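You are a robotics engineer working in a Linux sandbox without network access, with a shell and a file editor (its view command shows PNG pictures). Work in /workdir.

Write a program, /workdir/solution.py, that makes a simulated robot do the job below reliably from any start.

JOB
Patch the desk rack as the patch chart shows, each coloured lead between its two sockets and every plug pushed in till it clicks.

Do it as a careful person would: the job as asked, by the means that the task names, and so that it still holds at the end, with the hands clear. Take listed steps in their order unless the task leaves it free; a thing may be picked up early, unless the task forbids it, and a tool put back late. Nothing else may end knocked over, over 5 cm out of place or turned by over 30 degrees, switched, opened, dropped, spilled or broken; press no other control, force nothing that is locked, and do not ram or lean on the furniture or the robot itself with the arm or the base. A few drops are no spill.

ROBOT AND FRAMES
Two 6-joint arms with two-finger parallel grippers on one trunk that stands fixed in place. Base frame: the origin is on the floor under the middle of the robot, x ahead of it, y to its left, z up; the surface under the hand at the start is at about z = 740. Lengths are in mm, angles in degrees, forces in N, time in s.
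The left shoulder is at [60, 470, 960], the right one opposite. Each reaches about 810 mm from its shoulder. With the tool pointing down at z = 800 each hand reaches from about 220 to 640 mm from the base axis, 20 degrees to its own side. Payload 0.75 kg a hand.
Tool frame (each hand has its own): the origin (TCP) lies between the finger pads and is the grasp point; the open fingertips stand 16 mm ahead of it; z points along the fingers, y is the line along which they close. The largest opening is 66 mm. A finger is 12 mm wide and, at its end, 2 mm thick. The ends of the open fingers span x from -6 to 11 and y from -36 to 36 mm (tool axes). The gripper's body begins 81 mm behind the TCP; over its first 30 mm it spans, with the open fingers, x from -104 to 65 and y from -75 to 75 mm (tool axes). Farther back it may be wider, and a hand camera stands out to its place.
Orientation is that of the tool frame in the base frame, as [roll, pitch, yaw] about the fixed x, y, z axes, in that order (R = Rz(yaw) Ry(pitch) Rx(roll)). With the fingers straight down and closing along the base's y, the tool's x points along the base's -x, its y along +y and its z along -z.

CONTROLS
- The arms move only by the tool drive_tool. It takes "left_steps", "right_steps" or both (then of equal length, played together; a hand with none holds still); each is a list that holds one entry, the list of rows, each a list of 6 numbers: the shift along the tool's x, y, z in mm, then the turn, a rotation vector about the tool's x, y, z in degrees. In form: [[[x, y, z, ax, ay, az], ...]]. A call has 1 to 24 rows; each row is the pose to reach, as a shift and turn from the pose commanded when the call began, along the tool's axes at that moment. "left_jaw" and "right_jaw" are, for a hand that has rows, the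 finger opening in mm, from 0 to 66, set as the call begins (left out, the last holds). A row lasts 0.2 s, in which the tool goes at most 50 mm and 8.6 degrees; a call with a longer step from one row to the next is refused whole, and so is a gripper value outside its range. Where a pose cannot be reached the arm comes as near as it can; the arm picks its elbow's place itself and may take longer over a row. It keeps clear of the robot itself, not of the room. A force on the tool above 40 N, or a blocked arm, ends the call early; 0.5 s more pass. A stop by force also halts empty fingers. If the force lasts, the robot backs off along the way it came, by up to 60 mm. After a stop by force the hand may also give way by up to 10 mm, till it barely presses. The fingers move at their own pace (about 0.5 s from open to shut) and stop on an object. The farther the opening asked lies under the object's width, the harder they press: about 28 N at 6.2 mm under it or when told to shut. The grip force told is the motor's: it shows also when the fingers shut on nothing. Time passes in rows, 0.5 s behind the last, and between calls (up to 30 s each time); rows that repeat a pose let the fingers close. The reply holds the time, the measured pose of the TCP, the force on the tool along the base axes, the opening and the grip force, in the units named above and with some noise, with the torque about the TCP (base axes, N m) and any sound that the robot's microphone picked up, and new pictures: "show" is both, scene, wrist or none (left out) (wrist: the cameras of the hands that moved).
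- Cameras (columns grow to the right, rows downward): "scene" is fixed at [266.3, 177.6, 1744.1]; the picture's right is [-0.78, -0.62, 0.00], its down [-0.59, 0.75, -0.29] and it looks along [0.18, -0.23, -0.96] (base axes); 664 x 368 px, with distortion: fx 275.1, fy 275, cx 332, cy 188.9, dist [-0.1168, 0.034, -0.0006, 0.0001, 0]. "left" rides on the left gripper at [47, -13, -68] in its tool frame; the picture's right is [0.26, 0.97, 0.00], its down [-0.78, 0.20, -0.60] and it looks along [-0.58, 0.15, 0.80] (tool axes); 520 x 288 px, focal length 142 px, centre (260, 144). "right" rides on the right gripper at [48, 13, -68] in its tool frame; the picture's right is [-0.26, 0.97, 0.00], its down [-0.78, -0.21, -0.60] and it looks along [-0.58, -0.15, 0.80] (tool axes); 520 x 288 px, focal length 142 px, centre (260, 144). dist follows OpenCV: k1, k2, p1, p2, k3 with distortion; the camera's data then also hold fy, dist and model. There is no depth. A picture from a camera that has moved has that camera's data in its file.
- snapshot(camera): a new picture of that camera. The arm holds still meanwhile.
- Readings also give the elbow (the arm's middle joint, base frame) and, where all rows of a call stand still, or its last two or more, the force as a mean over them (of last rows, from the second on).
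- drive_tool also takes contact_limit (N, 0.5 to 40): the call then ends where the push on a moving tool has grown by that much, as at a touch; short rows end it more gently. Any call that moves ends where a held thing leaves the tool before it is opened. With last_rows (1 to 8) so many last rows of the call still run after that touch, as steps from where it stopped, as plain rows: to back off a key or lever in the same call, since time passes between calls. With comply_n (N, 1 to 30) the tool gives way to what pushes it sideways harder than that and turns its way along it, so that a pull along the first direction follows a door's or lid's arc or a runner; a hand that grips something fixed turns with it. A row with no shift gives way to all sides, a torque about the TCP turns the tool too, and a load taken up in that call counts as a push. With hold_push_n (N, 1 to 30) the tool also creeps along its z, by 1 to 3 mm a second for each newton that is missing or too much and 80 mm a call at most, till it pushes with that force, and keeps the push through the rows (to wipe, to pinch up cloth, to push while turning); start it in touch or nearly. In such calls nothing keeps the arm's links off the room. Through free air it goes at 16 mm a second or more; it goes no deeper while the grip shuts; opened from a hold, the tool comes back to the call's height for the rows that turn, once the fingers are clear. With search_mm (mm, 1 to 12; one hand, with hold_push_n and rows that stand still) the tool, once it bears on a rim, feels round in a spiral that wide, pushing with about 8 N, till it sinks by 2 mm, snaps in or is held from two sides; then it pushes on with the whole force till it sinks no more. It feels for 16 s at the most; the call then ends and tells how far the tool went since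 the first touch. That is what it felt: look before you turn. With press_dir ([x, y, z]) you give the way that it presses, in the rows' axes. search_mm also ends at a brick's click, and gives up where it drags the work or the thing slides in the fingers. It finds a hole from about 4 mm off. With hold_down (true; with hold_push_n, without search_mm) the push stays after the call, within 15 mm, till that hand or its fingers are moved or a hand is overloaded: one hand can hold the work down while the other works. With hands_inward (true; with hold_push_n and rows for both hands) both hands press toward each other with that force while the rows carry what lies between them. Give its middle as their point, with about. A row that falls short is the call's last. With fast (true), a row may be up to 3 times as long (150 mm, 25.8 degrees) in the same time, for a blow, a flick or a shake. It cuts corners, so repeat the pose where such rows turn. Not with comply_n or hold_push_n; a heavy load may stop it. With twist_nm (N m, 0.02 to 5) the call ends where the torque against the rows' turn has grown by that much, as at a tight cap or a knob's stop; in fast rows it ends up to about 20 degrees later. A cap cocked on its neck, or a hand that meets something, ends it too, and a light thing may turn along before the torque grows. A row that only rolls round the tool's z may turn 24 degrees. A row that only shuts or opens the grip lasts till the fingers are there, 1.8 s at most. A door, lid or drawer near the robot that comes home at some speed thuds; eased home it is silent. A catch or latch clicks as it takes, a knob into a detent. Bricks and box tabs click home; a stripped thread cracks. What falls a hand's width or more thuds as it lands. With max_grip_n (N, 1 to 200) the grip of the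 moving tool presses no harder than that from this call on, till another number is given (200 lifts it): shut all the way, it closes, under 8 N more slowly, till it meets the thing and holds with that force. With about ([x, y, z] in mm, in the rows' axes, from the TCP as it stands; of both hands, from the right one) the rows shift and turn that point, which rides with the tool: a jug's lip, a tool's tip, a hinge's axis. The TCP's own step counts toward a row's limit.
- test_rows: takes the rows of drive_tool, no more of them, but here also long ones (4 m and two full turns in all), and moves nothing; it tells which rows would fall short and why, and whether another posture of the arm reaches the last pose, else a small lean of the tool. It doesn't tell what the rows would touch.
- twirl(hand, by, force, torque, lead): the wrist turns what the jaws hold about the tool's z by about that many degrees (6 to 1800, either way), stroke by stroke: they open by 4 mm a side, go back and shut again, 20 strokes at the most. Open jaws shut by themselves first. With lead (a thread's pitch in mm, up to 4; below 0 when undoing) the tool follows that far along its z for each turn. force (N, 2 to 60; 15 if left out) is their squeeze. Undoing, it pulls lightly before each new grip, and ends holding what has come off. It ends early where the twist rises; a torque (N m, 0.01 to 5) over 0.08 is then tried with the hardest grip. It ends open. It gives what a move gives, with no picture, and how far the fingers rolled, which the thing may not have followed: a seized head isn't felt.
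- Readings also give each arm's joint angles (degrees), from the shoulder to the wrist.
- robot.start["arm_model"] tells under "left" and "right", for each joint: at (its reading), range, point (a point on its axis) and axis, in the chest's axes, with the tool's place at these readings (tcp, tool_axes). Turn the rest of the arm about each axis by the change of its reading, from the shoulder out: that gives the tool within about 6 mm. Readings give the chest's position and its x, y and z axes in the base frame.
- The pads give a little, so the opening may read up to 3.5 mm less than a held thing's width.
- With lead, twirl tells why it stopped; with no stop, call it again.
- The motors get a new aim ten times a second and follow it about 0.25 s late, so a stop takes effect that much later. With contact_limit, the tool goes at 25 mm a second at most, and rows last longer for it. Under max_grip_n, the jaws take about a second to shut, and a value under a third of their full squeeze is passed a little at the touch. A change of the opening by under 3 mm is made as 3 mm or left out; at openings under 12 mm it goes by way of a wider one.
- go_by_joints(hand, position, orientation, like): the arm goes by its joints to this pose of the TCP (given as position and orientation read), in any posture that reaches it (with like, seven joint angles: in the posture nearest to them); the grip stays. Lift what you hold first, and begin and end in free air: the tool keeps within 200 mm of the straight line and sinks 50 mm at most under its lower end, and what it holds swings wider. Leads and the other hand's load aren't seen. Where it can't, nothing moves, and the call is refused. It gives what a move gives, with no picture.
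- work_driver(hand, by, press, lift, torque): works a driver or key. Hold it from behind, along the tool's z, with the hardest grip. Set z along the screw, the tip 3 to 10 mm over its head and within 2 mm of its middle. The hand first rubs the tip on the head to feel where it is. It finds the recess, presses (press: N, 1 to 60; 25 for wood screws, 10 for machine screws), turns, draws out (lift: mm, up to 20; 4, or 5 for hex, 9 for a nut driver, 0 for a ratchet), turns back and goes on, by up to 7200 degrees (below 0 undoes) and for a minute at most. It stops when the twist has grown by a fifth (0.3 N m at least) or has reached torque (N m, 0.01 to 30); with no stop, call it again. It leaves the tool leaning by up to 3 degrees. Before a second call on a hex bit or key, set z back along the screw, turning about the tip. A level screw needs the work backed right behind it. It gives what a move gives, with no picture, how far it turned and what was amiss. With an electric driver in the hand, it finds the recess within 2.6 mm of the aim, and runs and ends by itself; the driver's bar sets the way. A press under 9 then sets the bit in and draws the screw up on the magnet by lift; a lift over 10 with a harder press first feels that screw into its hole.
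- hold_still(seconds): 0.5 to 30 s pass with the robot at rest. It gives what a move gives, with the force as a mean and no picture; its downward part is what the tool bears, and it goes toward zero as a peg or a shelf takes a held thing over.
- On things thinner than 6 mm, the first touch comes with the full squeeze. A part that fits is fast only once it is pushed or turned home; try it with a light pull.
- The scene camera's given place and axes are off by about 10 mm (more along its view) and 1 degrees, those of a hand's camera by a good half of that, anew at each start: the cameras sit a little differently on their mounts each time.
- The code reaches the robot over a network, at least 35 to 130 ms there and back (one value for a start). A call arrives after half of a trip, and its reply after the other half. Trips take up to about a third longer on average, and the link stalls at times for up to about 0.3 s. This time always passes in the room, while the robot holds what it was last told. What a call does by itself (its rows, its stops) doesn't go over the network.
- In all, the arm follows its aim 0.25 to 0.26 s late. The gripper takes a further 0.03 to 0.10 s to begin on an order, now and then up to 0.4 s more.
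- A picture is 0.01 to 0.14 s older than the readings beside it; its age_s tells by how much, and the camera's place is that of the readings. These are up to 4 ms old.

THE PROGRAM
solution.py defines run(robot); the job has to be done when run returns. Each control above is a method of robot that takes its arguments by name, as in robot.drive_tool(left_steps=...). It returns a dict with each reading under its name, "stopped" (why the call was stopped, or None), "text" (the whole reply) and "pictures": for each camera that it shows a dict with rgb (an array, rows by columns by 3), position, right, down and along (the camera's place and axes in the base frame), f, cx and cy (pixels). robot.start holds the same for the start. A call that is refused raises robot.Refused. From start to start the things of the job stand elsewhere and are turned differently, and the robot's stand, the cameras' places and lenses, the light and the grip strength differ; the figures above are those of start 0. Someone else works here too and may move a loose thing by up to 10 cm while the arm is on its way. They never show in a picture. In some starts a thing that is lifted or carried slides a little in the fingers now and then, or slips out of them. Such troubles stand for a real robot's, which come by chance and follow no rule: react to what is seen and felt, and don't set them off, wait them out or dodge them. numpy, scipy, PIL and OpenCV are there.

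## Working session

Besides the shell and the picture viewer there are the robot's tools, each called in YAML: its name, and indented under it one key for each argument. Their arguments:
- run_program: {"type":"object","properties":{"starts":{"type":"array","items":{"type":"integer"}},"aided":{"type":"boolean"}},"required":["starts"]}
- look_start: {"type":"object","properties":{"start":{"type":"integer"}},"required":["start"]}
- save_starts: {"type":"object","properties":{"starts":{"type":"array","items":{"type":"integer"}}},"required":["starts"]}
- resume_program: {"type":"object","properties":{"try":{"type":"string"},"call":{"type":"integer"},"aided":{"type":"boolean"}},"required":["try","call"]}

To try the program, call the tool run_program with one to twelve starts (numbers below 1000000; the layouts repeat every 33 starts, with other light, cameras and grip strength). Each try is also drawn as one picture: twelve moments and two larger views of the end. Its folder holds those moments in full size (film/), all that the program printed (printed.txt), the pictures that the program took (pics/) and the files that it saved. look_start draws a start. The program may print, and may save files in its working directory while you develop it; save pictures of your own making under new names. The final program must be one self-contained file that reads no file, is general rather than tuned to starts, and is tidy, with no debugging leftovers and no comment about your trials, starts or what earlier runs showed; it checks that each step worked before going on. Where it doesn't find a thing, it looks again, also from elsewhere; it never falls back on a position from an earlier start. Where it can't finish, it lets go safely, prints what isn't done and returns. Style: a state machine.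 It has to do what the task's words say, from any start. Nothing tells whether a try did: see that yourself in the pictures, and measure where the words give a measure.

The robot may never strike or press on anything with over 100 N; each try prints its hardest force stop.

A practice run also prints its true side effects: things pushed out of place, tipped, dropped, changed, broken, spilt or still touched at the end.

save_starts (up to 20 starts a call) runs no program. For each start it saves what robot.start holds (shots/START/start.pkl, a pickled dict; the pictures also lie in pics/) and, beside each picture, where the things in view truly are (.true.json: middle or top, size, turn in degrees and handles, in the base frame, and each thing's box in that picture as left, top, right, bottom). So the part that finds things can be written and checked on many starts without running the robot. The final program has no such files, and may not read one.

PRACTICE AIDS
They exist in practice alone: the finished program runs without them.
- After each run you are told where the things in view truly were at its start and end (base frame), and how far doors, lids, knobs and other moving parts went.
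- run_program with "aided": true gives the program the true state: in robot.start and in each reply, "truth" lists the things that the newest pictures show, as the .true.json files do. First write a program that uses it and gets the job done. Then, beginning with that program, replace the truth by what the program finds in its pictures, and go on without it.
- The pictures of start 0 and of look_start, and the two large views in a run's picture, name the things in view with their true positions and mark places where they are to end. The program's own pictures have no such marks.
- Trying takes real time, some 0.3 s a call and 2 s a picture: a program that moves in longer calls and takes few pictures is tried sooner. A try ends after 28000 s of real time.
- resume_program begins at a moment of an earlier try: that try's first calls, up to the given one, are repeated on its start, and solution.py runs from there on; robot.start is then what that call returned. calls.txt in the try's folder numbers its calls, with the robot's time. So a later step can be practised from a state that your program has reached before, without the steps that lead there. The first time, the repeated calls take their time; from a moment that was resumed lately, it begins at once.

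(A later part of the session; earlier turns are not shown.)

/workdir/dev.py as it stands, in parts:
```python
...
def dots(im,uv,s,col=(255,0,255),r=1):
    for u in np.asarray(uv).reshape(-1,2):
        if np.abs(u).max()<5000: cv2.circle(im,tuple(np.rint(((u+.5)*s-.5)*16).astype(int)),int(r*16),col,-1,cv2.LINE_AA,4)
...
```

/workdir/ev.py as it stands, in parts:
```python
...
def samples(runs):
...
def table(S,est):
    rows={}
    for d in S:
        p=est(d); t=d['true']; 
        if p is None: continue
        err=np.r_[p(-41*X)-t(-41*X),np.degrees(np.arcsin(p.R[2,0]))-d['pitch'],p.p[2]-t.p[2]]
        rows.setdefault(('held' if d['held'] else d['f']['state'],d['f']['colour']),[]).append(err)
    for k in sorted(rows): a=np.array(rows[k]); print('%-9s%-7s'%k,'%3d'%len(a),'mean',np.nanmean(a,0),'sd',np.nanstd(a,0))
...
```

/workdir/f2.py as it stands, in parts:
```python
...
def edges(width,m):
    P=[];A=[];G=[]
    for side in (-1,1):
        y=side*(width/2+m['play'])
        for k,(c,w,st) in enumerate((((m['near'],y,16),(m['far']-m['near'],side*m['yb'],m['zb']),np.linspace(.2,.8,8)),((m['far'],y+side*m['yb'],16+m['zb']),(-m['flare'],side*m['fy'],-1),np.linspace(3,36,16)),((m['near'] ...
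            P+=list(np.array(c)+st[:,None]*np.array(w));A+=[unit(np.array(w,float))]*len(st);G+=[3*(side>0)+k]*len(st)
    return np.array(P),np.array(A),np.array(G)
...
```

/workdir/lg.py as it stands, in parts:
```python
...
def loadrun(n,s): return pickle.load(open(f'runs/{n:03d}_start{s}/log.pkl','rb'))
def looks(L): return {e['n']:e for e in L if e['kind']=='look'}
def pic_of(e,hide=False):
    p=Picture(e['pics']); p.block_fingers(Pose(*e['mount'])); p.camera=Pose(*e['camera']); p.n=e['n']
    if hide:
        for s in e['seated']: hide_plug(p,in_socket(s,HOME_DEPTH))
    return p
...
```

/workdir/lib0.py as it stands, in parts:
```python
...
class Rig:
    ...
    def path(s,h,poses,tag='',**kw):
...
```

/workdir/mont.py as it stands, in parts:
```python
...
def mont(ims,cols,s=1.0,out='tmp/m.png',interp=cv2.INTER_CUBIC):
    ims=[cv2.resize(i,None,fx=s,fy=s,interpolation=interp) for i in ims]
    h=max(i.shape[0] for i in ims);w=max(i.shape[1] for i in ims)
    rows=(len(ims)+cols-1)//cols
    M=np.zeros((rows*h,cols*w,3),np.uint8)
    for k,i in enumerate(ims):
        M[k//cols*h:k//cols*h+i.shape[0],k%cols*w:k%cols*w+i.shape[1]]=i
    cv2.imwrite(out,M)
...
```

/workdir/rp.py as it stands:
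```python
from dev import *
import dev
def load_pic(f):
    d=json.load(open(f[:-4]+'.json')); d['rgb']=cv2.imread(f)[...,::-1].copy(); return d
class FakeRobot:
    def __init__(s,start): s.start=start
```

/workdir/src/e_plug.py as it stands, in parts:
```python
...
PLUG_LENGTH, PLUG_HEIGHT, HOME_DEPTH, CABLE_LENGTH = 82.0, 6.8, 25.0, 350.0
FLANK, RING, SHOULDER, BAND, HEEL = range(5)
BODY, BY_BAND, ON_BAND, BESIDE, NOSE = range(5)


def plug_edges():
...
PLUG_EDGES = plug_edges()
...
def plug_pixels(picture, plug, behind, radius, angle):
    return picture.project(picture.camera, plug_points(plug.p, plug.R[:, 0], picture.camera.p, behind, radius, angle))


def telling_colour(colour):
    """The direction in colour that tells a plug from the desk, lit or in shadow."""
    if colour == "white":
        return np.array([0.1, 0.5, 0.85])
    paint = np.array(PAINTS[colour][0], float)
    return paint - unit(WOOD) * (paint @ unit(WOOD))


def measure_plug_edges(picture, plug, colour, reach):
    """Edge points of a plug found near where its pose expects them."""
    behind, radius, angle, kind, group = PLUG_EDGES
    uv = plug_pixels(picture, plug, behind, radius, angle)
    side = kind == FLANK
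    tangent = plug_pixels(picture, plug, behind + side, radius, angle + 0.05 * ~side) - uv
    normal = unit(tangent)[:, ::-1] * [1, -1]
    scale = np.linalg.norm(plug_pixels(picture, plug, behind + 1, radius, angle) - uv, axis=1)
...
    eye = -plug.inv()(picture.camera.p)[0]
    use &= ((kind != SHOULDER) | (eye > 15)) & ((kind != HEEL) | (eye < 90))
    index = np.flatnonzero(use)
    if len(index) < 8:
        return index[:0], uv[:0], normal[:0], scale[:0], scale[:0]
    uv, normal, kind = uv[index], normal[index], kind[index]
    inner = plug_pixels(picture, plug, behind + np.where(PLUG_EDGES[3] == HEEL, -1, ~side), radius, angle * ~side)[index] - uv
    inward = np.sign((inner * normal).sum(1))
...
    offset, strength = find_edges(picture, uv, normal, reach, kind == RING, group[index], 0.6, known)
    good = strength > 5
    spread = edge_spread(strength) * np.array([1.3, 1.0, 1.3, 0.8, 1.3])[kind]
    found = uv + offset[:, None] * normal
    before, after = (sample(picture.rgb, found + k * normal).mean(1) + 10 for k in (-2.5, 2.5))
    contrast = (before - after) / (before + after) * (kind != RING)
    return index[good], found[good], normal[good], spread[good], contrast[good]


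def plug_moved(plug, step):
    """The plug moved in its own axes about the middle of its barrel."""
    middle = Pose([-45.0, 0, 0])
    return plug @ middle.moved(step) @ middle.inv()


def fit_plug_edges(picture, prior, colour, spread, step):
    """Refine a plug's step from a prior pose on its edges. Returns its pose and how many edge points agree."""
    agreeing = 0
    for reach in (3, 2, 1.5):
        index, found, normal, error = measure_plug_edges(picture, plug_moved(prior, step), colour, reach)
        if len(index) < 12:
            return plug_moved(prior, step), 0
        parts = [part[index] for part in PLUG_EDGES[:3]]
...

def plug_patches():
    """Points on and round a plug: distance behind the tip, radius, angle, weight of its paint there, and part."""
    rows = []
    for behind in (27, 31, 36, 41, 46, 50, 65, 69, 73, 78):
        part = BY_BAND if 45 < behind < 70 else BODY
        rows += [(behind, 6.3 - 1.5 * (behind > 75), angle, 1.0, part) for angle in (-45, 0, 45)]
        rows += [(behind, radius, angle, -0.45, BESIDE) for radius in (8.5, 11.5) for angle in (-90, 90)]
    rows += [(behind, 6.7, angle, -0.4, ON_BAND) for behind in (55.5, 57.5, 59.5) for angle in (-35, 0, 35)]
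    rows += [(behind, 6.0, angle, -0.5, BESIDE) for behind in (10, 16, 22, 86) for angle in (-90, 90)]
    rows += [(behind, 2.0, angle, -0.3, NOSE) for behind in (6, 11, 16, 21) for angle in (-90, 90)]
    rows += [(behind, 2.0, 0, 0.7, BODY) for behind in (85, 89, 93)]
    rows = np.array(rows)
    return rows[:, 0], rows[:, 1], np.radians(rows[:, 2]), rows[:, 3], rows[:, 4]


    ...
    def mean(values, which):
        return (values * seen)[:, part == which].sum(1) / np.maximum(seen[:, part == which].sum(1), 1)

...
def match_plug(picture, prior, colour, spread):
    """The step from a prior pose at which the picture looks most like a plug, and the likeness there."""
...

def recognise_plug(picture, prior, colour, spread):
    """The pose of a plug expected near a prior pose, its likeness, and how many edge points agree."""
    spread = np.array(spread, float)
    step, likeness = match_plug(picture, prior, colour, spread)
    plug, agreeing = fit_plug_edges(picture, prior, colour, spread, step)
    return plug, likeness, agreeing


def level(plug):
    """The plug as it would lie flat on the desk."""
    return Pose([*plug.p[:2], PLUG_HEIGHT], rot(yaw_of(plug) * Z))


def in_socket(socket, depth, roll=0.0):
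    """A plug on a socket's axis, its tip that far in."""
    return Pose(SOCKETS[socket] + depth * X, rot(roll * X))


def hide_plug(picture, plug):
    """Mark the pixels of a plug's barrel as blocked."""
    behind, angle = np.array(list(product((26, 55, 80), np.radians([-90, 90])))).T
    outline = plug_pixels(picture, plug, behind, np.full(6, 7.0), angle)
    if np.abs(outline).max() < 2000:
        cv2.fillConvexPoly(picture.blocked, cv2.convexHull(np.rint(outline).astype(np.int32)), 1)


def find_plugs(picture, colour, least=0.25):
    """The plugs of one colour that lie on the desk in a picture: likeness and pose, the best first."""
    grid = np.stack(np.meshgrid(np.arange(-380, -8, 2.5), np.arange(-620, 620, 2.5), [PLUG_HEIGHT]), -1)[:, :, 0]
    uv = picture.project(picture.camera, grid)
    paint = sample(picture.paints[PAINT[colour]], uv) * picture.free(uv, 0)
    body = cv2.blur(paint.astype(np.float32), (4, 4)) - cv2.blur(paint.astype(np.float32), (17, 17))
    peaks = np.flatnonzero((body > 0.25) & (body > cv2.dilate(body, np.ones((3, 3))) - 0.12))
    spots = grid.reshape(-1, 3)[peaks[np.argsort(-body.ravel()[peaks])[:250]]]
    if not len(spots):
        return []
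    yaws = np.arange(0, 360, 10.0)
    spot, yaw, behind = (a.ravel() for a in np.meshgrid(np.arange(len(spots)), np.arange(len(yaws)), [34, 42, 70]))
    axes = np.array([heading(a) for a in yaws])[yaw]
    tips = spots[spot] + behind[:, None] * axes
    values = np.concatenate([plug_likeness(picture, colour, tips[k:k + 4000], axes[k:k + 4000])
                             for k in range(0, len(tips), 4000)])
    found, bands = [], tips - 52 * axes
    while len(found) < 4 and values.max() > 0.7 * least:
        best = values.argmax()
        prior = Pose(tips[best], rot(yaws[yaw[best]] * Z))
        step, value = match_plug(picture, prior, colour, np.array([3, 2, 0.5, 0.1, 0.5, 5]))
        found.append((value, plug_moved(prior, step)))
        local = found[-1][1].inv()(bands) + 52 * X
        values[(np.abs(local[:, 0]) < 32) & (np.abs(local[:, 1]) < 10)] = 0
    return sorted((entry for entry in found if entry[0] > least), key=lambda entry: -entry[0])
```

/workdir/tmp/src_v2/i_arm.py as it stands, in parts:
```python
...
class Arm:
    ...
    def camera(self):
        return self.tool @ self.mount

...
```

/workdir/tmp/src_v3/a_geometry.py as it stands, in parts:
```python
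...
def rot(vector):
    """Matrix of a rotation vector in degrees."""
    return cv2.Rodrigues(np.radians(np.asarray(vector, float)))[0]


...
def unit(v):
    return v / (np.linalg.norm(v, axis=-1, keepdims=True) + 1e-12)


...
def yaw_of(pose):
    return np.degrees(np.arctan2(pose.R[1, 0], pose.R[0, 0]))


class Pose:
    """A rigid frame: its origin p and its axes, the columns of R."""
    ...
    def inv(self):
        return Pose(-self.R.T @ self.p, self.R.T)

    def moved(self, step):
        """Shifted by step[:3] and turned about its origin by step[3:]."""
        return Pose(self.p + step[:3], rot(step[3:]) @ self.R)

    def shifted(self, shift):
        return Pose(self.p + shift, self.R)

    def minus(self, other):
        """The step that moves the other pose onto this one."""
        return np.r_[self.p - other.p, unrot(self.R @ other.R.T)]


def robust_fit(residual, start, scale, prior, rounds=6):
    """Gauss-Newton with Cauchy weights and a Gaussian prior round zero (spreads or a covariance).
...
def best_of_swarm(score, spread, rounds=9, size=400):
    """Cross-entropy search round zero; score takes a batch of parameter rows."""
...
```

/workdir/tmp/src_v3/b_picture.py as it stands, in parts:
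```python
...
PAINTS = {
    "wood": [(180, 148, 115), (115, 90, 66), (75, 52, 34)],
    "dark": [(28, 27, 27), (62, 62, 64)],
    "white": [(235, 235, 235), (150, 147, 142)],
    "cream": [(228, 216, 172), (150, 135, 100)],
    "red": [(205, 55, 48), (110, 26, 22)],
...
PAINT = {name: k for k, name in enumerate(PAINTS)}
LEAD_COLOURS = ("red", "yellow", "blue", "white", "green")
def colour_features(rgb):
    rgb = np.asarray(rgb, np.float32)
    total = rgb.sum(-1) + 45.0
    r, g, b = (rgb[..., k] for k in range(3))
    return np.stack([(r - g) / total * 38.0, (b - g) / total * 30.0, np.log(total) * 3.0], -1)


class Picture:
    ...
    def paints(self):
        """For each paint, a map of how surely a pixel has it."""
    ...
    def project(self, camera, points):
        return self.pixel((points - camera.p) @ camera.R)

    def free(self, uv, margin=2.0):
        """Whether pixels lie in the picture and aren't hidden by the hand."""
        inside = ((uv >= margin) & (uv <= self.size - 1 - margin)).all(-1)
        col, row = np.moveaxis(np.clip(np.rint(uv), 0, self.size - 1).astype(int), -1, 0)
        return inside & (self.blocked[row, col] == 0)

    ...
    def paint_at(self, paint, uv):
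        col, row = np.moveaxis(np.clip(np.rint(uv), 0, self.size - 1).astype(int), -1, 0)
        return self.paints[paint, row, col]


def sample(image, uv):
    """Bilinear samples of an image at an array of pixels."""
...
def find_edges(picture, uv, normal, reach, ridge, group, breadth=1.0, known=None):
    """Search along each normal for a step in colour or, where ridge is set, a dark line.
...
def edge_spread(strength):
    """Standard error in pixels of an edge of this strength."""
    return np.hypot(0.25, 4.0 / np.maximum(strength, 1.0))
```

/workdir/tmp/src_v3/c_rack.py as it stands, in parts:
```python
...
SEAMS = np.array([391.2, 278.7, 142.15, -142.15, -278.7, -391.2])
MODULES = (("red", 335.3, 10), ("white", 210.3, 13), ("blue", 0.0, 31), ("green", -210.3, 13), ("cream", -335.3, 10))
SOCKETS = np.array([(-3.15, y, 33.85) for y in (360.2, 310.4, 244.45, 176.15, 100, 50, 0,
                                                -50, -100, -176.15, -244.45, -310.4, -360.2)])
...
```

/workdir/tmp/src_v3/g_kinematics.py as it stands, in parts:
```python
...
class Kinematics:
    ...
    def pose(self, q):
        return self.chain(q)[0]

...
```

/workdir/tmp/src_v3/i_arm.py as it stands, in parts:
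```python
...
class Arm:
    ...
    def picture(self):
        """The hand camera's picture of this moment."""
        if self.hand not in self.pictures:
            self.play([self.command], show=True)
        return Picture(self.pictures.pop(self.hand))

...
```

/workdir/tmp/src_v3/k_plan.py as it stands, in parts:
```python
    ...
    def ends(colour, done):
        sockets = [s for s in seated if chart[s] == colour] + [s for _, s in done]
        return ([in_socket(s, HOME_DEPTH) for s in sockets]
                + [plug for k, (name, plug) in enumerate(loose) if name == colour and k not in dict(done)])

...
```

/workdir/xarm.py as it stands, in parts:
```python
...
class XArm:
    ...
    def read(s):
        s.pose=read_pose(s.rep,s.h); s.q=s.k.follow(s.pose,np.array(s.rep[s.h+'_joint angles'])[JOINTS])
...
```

```bash
cd /workdir && python - <<'E'
s=open('src/e_plug.py').read()
a=s.index('def measure_plug_edges'); b=s.index('def plug_patches')
s=s[:a]+'''def measure_plug_edges(picture, plug, colour, reach):
    """Edge points of a plug near where its pose expects them: index, pixel, normal, standard error and contrast."""
    behind, radius, angle, kind, group = PLUG_EDGES
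    uv = plug_pixels(picture, plug, behind, radius, angle)
    side = kind == FLANK
    tangent = plug_pixels(picture, plug, behind + side, radius, angle + 0.05 * ~side) - uv
    inner = plug_pixels(picture, plug, behind + np.where(kind == HEEL, -1, ~side), radius, angle * ~side) - uv
    scale = np.linalg.norm(plug_pixels(picture, plug, behind + 1, radius, angle) - uv, axis=1)
    eye = -plug.inv()(picture.camera.p)[0]
    use = picture.free(uv, reach + 2) & (scale > np.array([0.3, 0.9, 0.3, 0.35, 0.9])[kind])
    index = np.flatnonzero(use & ((kind != SHOULDER) | (eye > 15)) & ((kind != HEEL) | (eye < 90)))
    if len(index) < 8:
        return index[:0], uv[:0], uv[:0], scale[:0], scale[:0]
    uv, normal, kind = uv[index], unit(tangent[index])[:, ::-1] * [1, -1], kind[index]
    inward = np.sign((inner[index] * normal).sum(1))
    known = np.outer(inward * np.isin(kind, (FLANK, SHOULDER, HEEL)), telling_colour(colour))
    offset, strength = find_edges(picture, uv, normal, reach, kind == RING, group[index], 0.6, known)
    found = uv + offset[:, None] * normal
    error = edge_spread(strength) * np.array([1.7, 1.0, 1.3, 0.8, 1.3])[kind]
    before, after = (sample(picture.rgb, found + k * normal).mean(1) + 10 for k in (-2.5, 2.5))
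    contrast = (before - after) / (before + after) * (kind != RING)
    return [part[strength > 5] for part in (index, found, normal, error, contrast)]


def plug_moved(plug, step):
    """The plug moved in its own axes about the middle of its barrel."""
    middle = Pose([-45.0, 0, 0])
    return plug @ middle.moved(step[:6]) @ middle.inv()


def fit_plug_edges(picture, prior, colour, spread, step):
    """Refine a plug's step from a prior pose on its edges. Returns its pose and how many edge points agree.

    A seventh parameter tells how far the bright side of an edge spreads into the dark one."""
    step, agreeing = np.r_[step, 0.0], 0
    for reach in (4, 2.5, 1.5):
        index, found, normal, error, contrast = measure_plug_edges(picture, plug_moved(prior, step), colour, reach)
        if len(index) < 12:
            return plug_moved(prior, step), 0
        parts = [part[index] for part in PLUG_EDGES[:3]]

        def misfit(s):
            off = ((plug_pixels(picture, plug_moved(prior, s), *parts) - found) * normal).sum(1)
            return (off + (0.1 + s[6]) * contrast) / error

        step, _, residual = robust_fit(misfit, step, 1.5, np.r_[spread, 0.12])
        agreeing = int((np.abs(residual * error) < 0.7).sum())
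    return plug_moved(prior, step), agreeing


'''+s[b:]
a=s.index('def recognise_plug'); b=s.index('def find_plugs')
s=s[:a]+'''def recognise_plug(picture, prior, colour, spread):
    """A sighting of a plug that is expected near a prior pose."""
    spread = np.array(spread, float)
    step, likeness = match_plug(picture, prior, colour, spread)
    fits = [fit_plug_edges(picture, prior, colour, spread, start) for start in (step, np.zeros(6))]
    return Sighting(*fits[fits[1][1] > fits[0][1]], likeness)


def level(plug):
    """The plug as it would lie flat on the desk."""
    return Pose([*plug.p[:2], PLUG_HEIGHT], rot(yaw_of(plug) * Z))


def resting(plug):
    """The plug lying flat, unless it is clearly propped up by something."""
    pitch = np.degrees(np.arcsin(plug.R[2, 0]))
    if plug(-50 * X)[2] < PLUG_HEIGHT + 3 and abs(pitch) < 7:
        return level(plug)
    return Pose(plug.p, rot(yaw_of(plug) * Z) @ rot(-pitch * Y))


def in_socket(socket, depth, roll=0.0):
    """A plug on a socket's axis, its tip that far in."""
    return Pose(SOCKETS[socket] + depth * X, rot(roll * X))


def mask_plug(picture, plug, blocked):
    """Block the pixels of a plug's barrel, or free a strip along its middle that was taken for the fingers."""
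    stops, radius = ((26, 55, 80), 7.0) if blocked else ((0, 45, 95), 5.6)
    behind, angle = np.array(list(product(stops, np.radians([-90, 90])))).T
    outline = plug_pixels(picture, plug, behind, np.full(6, radius), angle)
    if np.abs(outline).max() < 2000:
        cv2.fillConvexPoly(picture.blocked, cv2.convexHull(np.rint(outline).astype(np.int32)), int(blocked))


'''+s[b:]
s=s.replace('''BODY, BY_BAND, ON_BAND, BESIDE, NOSE = range(5)
''','''BODY, BY_BAND, ON_BAND, BESIDE, NOSE = range(5)
Sighting = namedtuple("Sighting", "plug agreeing likeness")
''')
open('src/e_plug.py','w').write(s)
s=open('lg.py').read().replace('hide_plug(p,in_socket(s,HOME_DEPTH))','mask_plug(p,in_socket(s,HOME_DEPTH),True)'); open('lg.py','w').write(s)
E
cat > src/f_chart.py <<'E'


# ---------------------------------------------------------------- the patch chart
# It stands behind the rack and draws the rack's front on a smaller scale, each socket as a dot in its lead's colour.

CHART_NEAR, CHART_SCALE, CHART_BOXES = np.array([157.0, 0.0, 270.0]), 0.729, (-21.0, 73.0)


def find_chart(picture):
    """The place of the middle of the chart's row of dots, and how well the coloured boxes fit there."""
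    rows = []
    low, high = CHART_BOXES
    for (paint, _, _), left, right in zip(MODULES, CHART_SCALE * SEAMS, CHART_SCALE * SEAMS[1:]):
        if paint in ("red", "blue", "green"):
            for margin in (2.5, 7.0, 15.0):
                for y in np.linspace(right + 5, left - 5, 8):
                    rows += [(y, high - margin / 2, PAINT[paint], 1), (y, high + margin, PAINT[paint], -1)]
                    rows += [(y, low + margin / 2, PAINT[paint], 1), (y, low - margin, PAINT[paint], -1)]
                for z, (y, way) in product(np.linspace(low + 5, high - 5, 8), ((left, 1), (right, -1))):
                    rows += [(y - way * margin / 2, z, PAINT[paint], 1), (y + way * margin, z, PAINT[paint], -1)]
    y, z, paint, sign = np.array(rows).T
    points = np.stack([0 * y, y, z], 1)

    def score(steps):
        uv = picture.project(picture.camera, CHART_NEAR + steps[:, None] + points)
        return (picture.paint_at(paint.astype(int), uv) * picture.free(uv, 0)) @ sign / (sign > 0).sum()

    step, value = best_of_swarm(score, [20, 35, 30], 10, 300)
    return CHART_NEAR + step, value


def read_dots(picture):
    """For each socket of the chart, how much of its dot shows each lead colour or, last, none."""
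    middle, value = find_chart(picture)
    disc = np.array([(0, y, z) for y, z in product((-2.0, 0, 2.0), repeat=2)])
    uv = picture.project(picture.camera, middle + CHART_SCALE * SOCKETS[:, None] * Y + disc)
    shares = [picture.paint_at(PAINT[name], uv) * picture.free(uv, 1) for name in LEAD_COLOURS + ("dark",)]
    return np.mean(shares, 2).T * (value > 0.45)


def chart_from(dots):
    """The colour that belongs in each socket; None unless every dot is clear and every lead has two ends."""
    best, second = np.sort(dots, 1)[:, :-3:-1].T
    chart = {socket: LEAD_COLOURS[k] for socket, k in enumerate(dots.argmax(1)) if k < len(LEAD_COLOURS)}
    clear = np.all(best > second + 0.3) and set(Counter(chart.values()).values()) == {2}
    return chart if clear else None
E
cat > ch1.py <<'E'
from lg import *
for s in (10,0):
  K=looks(loadrun(10,s))
  for n in(11,13):
    p=pic_of(K[n]); t=time.time(); print(find_chart(p),time.time()-t); d=read_dots(p); print(d.max(1),d.argmax(1),chart_from(d))
E
python ch1.py; python - <<'E'
import sys; sys.path.insert(0,'/workdir')
from ev import *
S=samples([(10,0),(10,10)])
def est(d):
    p=pic_of(d['e']); pr=Pose(*d['f']['prior']); sp=d['f']['spread']
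    if d['held']: sp=[3,.4,2,.1,5,.7]
    if d['held'] or sp[0]==1.5: mask_plug(p,pr,False)
    r=recognise_plug(p,pr,d['f']['colour'],sp); d['r']=r; return r.plug.shifted(1.3*X)
t=time.time();table(S,est);print((time.time()-t)/len(S))
for st in('approach','grasp','enter','release','inspect'): print(st,np.percentile([d['r'].agreeing for d in S if d['f']['state']==st],[0,10,50]),np.percentile([d['r'].likeness for d in S if d['f']['state']==st],[0,10,50]))
E
```

```text
(array([160.03,  -2.56, 270.58]), 0.6462313315613947) 0.31005239486694336
[0.79 0.78 1.   0.94 1.   1.   0.99 1.   1.   1.   0.99 1.   0.64] [5 0 0 1 1 2 3 4 5 2 3 4 5] {1: 'red', 2: 'red', 3: 'yellow', 4: 'yellow', 5: 'blue', 6: 'white', 7: 'green', 9: 'blue', 10: 'white', 11: 'green'}
(array([163.74,   1.65, 270.1 ]), 0.6212815189619755) 0.2602393627166748
[0.   0.15 0.15 0.33 0.44 1.   0.98 1.   0.   1.   0.98 1.   1.  ] [5 0 3 1 1 2 3 4 0 2 3 4 5] None
(array([166.18,  -8.72, 268.51]), 0.5569547624422231) 0.29413890838623047
[0.   0.   0.2  0.12 0.44 1.   1.   1.   0.99 0.9  0.99 0.18 0.4 ] [3 3 3 1 1 2 3 4 5 2 3 3 3] None
(array([165.09,   0.67, 270.92]), 0.5964258581709583) 0.24995112419128418
[0.01 0.   0.16 0.22 0.34 1.   0.98 0.89 1.   1.   0.97 0.89 0.65] [0 0 3 1 1 2 3 4 5 2 3 4 5] None
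approach blue      4 mean [ 0.08  0.04  0.22 -1.17 -0.62] sd [0.13 0.64 0.24 0.23 0.36]
approach green     4 mean [ 0.11 -0.18 -0.19 -0.31 -0.41] sd [0.36 0.18 0.31 0.08 0.25]
approach red       4 mean [-0.07  0.2  -0.22  0.27 -0.18] sd [0.2  0.4  0.52 0.84 0.19]
approach white    10 mean [-0.46  2.23  1.14 -1.49  0.07] sd [0.67 1.99 0.63 0.17 0.59]
approach yellow    3 mean [ 0.08  0.07 -1.06  2.02  0.39] sd [0.11 0.41 0.25 0.41 0.44]
grasp    blue      8 mean [ 0.12  0.01  0.32 -1.29 -0.6 ] sd [0.21 0.65 0.4  0.24 0.41]
grasp    green     8 mean [ 0.08 -0.34  0.17 -0.9  -0.48] sd [0.43 0.15 0.34 0.19 0.33]
grasp    red       8 mean [-0.24  0.39 -0.23 -0.24 -0.49] sd [0.25 0.38 0.72 0.87 0.23]
grasp    white    20 mean [ 0.38  3.45  1.73 -0.9   1.09] sd [1.41 2.01 3.07 1.71 2.14]
grasp    yellow    6 mean [ 0.09  0.24 -0.44  0.55 -0.05] sd [0.28 0.44 0.29 0.14 0.34]
held     blue     16 mean [-0.15  0.15  0.29 -0.38  0.02] sd [0.35 0.44 0.47 0.59 0.48]
held     green    16 mean [-0.23  0.74  0.47 -0.37  0.21] sd [0.5  1.36 0.51 0.42 0.44]
held     red      12 mean [-0.03  0.49  0.35 -0.25  0.07] sd [0.29 0.32 0.27 0.31 0.35]
held     white    38 mean [ 0.03  0.28  0.41 -1.24 -0.47] sd [0.39 0.75 0.51 0.46 0.61]
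held     yellow   12 mean [-0.02  0.18 -0.14  0.6   0.29] sd [0.29 0.33 0.41 0.51 0.38]
inspect  blue      2 mean [-0.36  0.09 -0.22 -2.93 -2.32] sd [0.15 0.25 0.62 1.07 1.38]
inspect  green     2 mean [-0.47  0.39 -0.81 -1.59 -1.95] sd [0.16 0.33 0.56 1.02 1.29]
inspect  red       2 mean [-0.19  0.7  -0.47 -2.06 -1.77] sd [0.12 0.17 0.41 0.   0.24]
inspect  white     2 mean [-0.15  0.32 -0.03 -2.67 -1.94] sd [0.16 0.24 0.1  0.24 0.27]
inspect  yellow    2 mean [ 0.16  0.12 -1.56  1.09 -0.78] sd [0.09 0.12 0.57 0.11 0.49]
release  blue      4 mean [-0.37  0.23  0.14 -1.28 -0.77] sd [0.19 0.14 0.39 0.69 0.33]
release  green     4 mean [-0.78  1.81 -0.29 -2.25 -1.9 ] sd [0.41 0.81 0.95 0.74 1.26]
release  red       3 mean [-0.18  0.5  -0.21 -0.91 -1.45] sd [0.08 0.18 0.89 0.53 1.76]
release  white     4 mean [-0.23  0.08  0.36 -2.86 -1.68] sd [0.13 0.36 0.64 1.2  1.45]
release  yellow    3 mean [-0.06 -0.6   0.37  2.23  1.97] sd [0.33 1.15 0.99 0.99 1.62]
0.12720196743301934
approach [77. 80. 82.] [0.83 0.84 0.94]
grasp [36.  56.8 78. ] [0.68 0.81 0.96]
enter [56.  59.4 63. ] [0.76 0.78 0.96]
release [48.  63.9 75. ] [0.61 0.79 0.94]
inspect [72.  73.8 78. ] [0.86 0.87 0.95]
```

```bash
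cd /workdir && cat > ch1.py <<'E'
from lg import *
ims=[]
cols=np.array([v[0] for v in PAINTS.values()])[:,::-1]
for s in (10,0):
  K=looks(loadrun(10,s))
  for n in(11,13):
    p=pic_of(K[n]); m,v=find_chart(p); im=bgr(p,1.5); print(K[n]['sees'],m,v)
    dots(im,p.project(p.camera,m+CHART_SCALE*SOCKETS[:,1:2]*Y),1.5,r=1.3)
    q=cols[p.paints.argmax(0)].astype(np.uint8); q[p.blocked>0]=(255,0,255)
    ims+=[im[:230],cv2.resize(q,None,fx=1.5,fy=1.5,interpolation=0)[:230]]
mont(ims,2)
E
python ch1.py
```

```text
False [160.03  -2.56 270.58] 0.6462313315613947
True [163.74   1.65 270.1 ] 0.6212815189619755
False [166.18  -8.72 268.51] 0.5569547624422231
True [165.09   0.67 270.92] 0.5964258581709583
```

View /workdir/tmp/m.png

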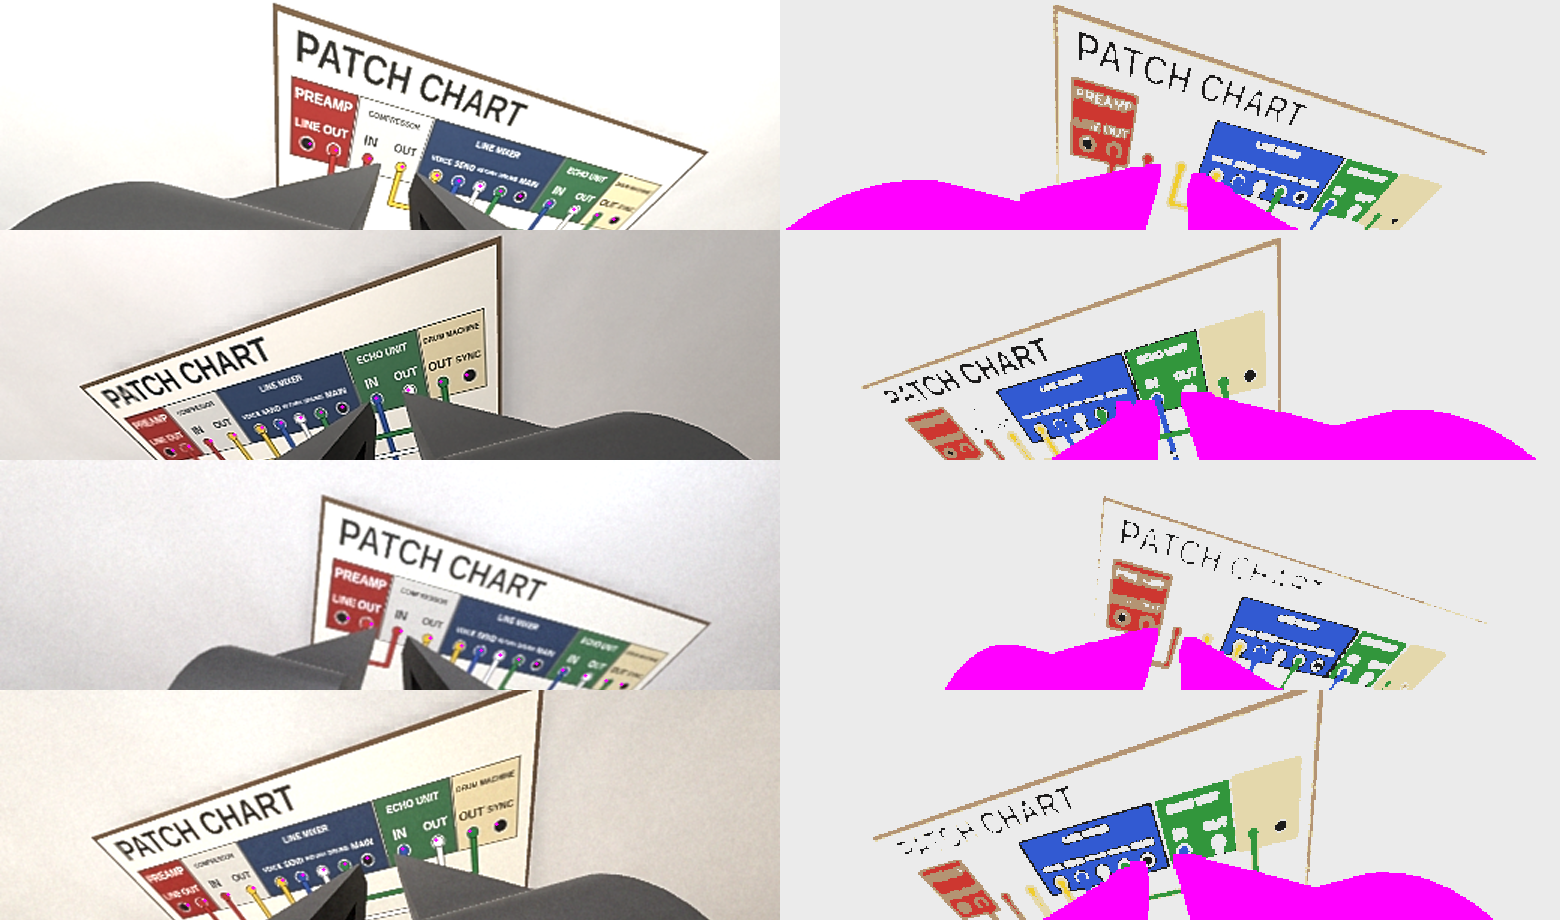

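```bash
cd /workdir && cat > src/f_chart.py <<'E'


# ---------------------------------------------------------------- the patch chart
# It stands behind the rack and draws the rack's front on a smaller scale, each socket as a dot in its lead's colour.

CHART_MIDDLE, CHART_SCALE = np.array([157.0, 0.0, 271.0]), 0.729


def chart_edges():
    """Points on the outlines of the chart's red, blue and green boxes: place, outward direction, paint and side."""
    rows = []
    for (paint, _, _), left, right in zip(MODULES[:2] + MODULES[2:4], CHART_SCALE * SEAMS, CHART_SCALE * SEAMS[1:]):
        if paint != "white":
            corners = np.array([(0, left, 73.3), (0, right, 73.3), (0, right, -21.5), (0, left, -21.5)]) + CHART_MIDDLE
            for a, b, outward in zip(corners, np.roll(corners, -1, 0), (Z, -Y, -Z, Y)):
                rows += [[*point, *outward, PAINT[paint], len(rows)] for point in np.linspace(a, b, 14)[1:-1]]
    rows = np.array(rows)
    return rows[:, :3], rows[:, 3:6], rows[:, 6].astype(int), rows[:, 7].astype(int)


def find_chart(picture):
    """The camera's pose with respect to the chart, and the share of the boxes' outlines that fits it."""
    points, outward, paint, side = chart_edges()

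    def score(steps):
        total = 0.0
        for margin in (-9, -3, 3, 9):
            uv = picture.project(picture.camera, points + margin * outward - steps[:, None])
            total -= np.sign(margin) * (picture.paint_at(paint, uv) * picture.free(uv, 0)).mean(1)
        return total

    step = np.r_[best_of_swarm(score, [20, 35, 30], 8, 300)[0], 0, 0, 0]
    for reach in (4, 2.5, 1.5):
        camera = picture.camera.moved(step)
        uv = picture.project(camera, points)
        normal = unit(picture.project(camera, points + np.cross(X, outward)) - uv)[:, ::-1] * [1, -1]
        seen = picture.free(uv, reach + 2)
        if seen.sum() < 40:
            return camera, 0.0
        offset, strength = find_edges(picture, uv[seen], normal[seen], reach, side[seen] < 0, side[seen])
        found, error = uv[seen] + offset[:, None] * normal[seen], edge_spread(strength)
        step, _, residual = robust_fit(
            lambda s: ((picture.project(picture.camera.moved(s), points[seen]) - found) * normal[seen]).sum(1) / error,
            step, 1.5, [30, 50, 50, 2, 2, 2])
    return picture.camera.moved(step), float(np.mean((np.abs(residual * error) < 1) & (strength > 5)))


def read_dots(picture):
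    """For each of the chart's dots that a picture shows well, the odds of each lead colour and, last, of none."""
    camera, share = find_chart(picture)
    dots = CHART_MIDDLE + CHART_SCALE * SOCKETS * Y
    paper = np.median(sample(picture.rgb, picture.project(camera, dots + 79 * Z)), 0)
    uv = picture.project(camera, dots[:, None] + np.array(list(product([0], (-2, 0, 2), (-2, 0, 2)))))
    seen = picture.free(uv, 2).all(1) & (np.linalg.norm(dots - camera.p, axis=1) < 360) & (share > 0.55)
    features = colour_features(sample(picture.rgb, uv).mean(1) / paper * 235)
    shades = np.array([PAINTS[name][0] for name in LEAD_COLOURS + ("dark",)])
    shades = colour_features([shades + paler * (235 - shades) for paler in (0, 0.1, 0.2, 0.3)])
    cost = ((features[:, None, None] - shades) ** 2).sum(-1).min(1)
    odds = np.exp(cost.min(1, keepdims=True) - cost)
    return odds / odds.sum(1, keepdims=True) * seen[:, None]


def chart_from(odds):
    """The colour that belongs in each socket; None unless every dot is clear and every lead has two ends."""
    best, second = np.sort(odds, 1)[:, :-3:-1].T
    chart = {socket: LEAD_COLOURS[k] for socket, k in enumerate(odds.argmax(1)) if k < len(LEAD_COLOURS)}
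    clear = np.all(best > second + 0.4) and set(Counter(chart.values()).values()) == {2}
    return chart if clear else None
E
sed -i 's/zip(MODULES\[:2\] + MODULES\[2:4\], /zip(MODULES[:4], /' src/f_chart.py
cat > ch1.py <<'E'
from lg import *
ims=[]
for s in (10,0):
  K=looks(loadrun(10,s)); tot=0
  for n in(11,13):
    p=pic_of(K[n]); c,v=find_chart(p); im=bgr(p,1.5); print(c.minus(p.camera),v)
    dots(im,p.project(c,CHART_MIDDLE+CHART_SCALE*SOCKETS*Y),1.5,r=1.3); d=read_dots(p); tot=tot+d
    print(d.max(1),d.argmax(1))
    ims+=[im[:250]]
  print(chart_from(tot))
mont(ims,2)
E
python ch1.py
```

```text
[ -4.04  -1.84 -17.82  -0.09  -3.17   0.23] 0.8905109489051095
[1. 1. 1. 1. 1. 1. 0. 0. 0. 0. 0. 0. 0.] [5 0 0 1 1 2 0 0 0 0 0 0 0]
[ 3.25 -4.06 -9.77  0.14 -1.55  0.69] 0.9682539682539683
[0. 0. 0. 0. 0. 0. 0. 1. 0. 0. 0. 1. 1.] [0 0 0 0 0 0 0 4 0 0 0 4 5]
None
[ -4.11  -0.19 -12.2   -0.08  -2.18   0.24] 0.9781021897810219
[1. 1. 1. 1. 0. 0. 0. 0. 0. 0. 0. 0. 0.] [5 0 0 1 0 0 0 0 0 0 0 0 0]
[  1.13  -4.13 -10.52  -0.04  -1.75   0.65] 0.9242424242424242
[0. 0. 0. 0. 0. 0. 1. 1. 0. 1. 1. 1. 1.] [0 0 0 0 0 0 3 4 0 2 3 4 5]
None
```

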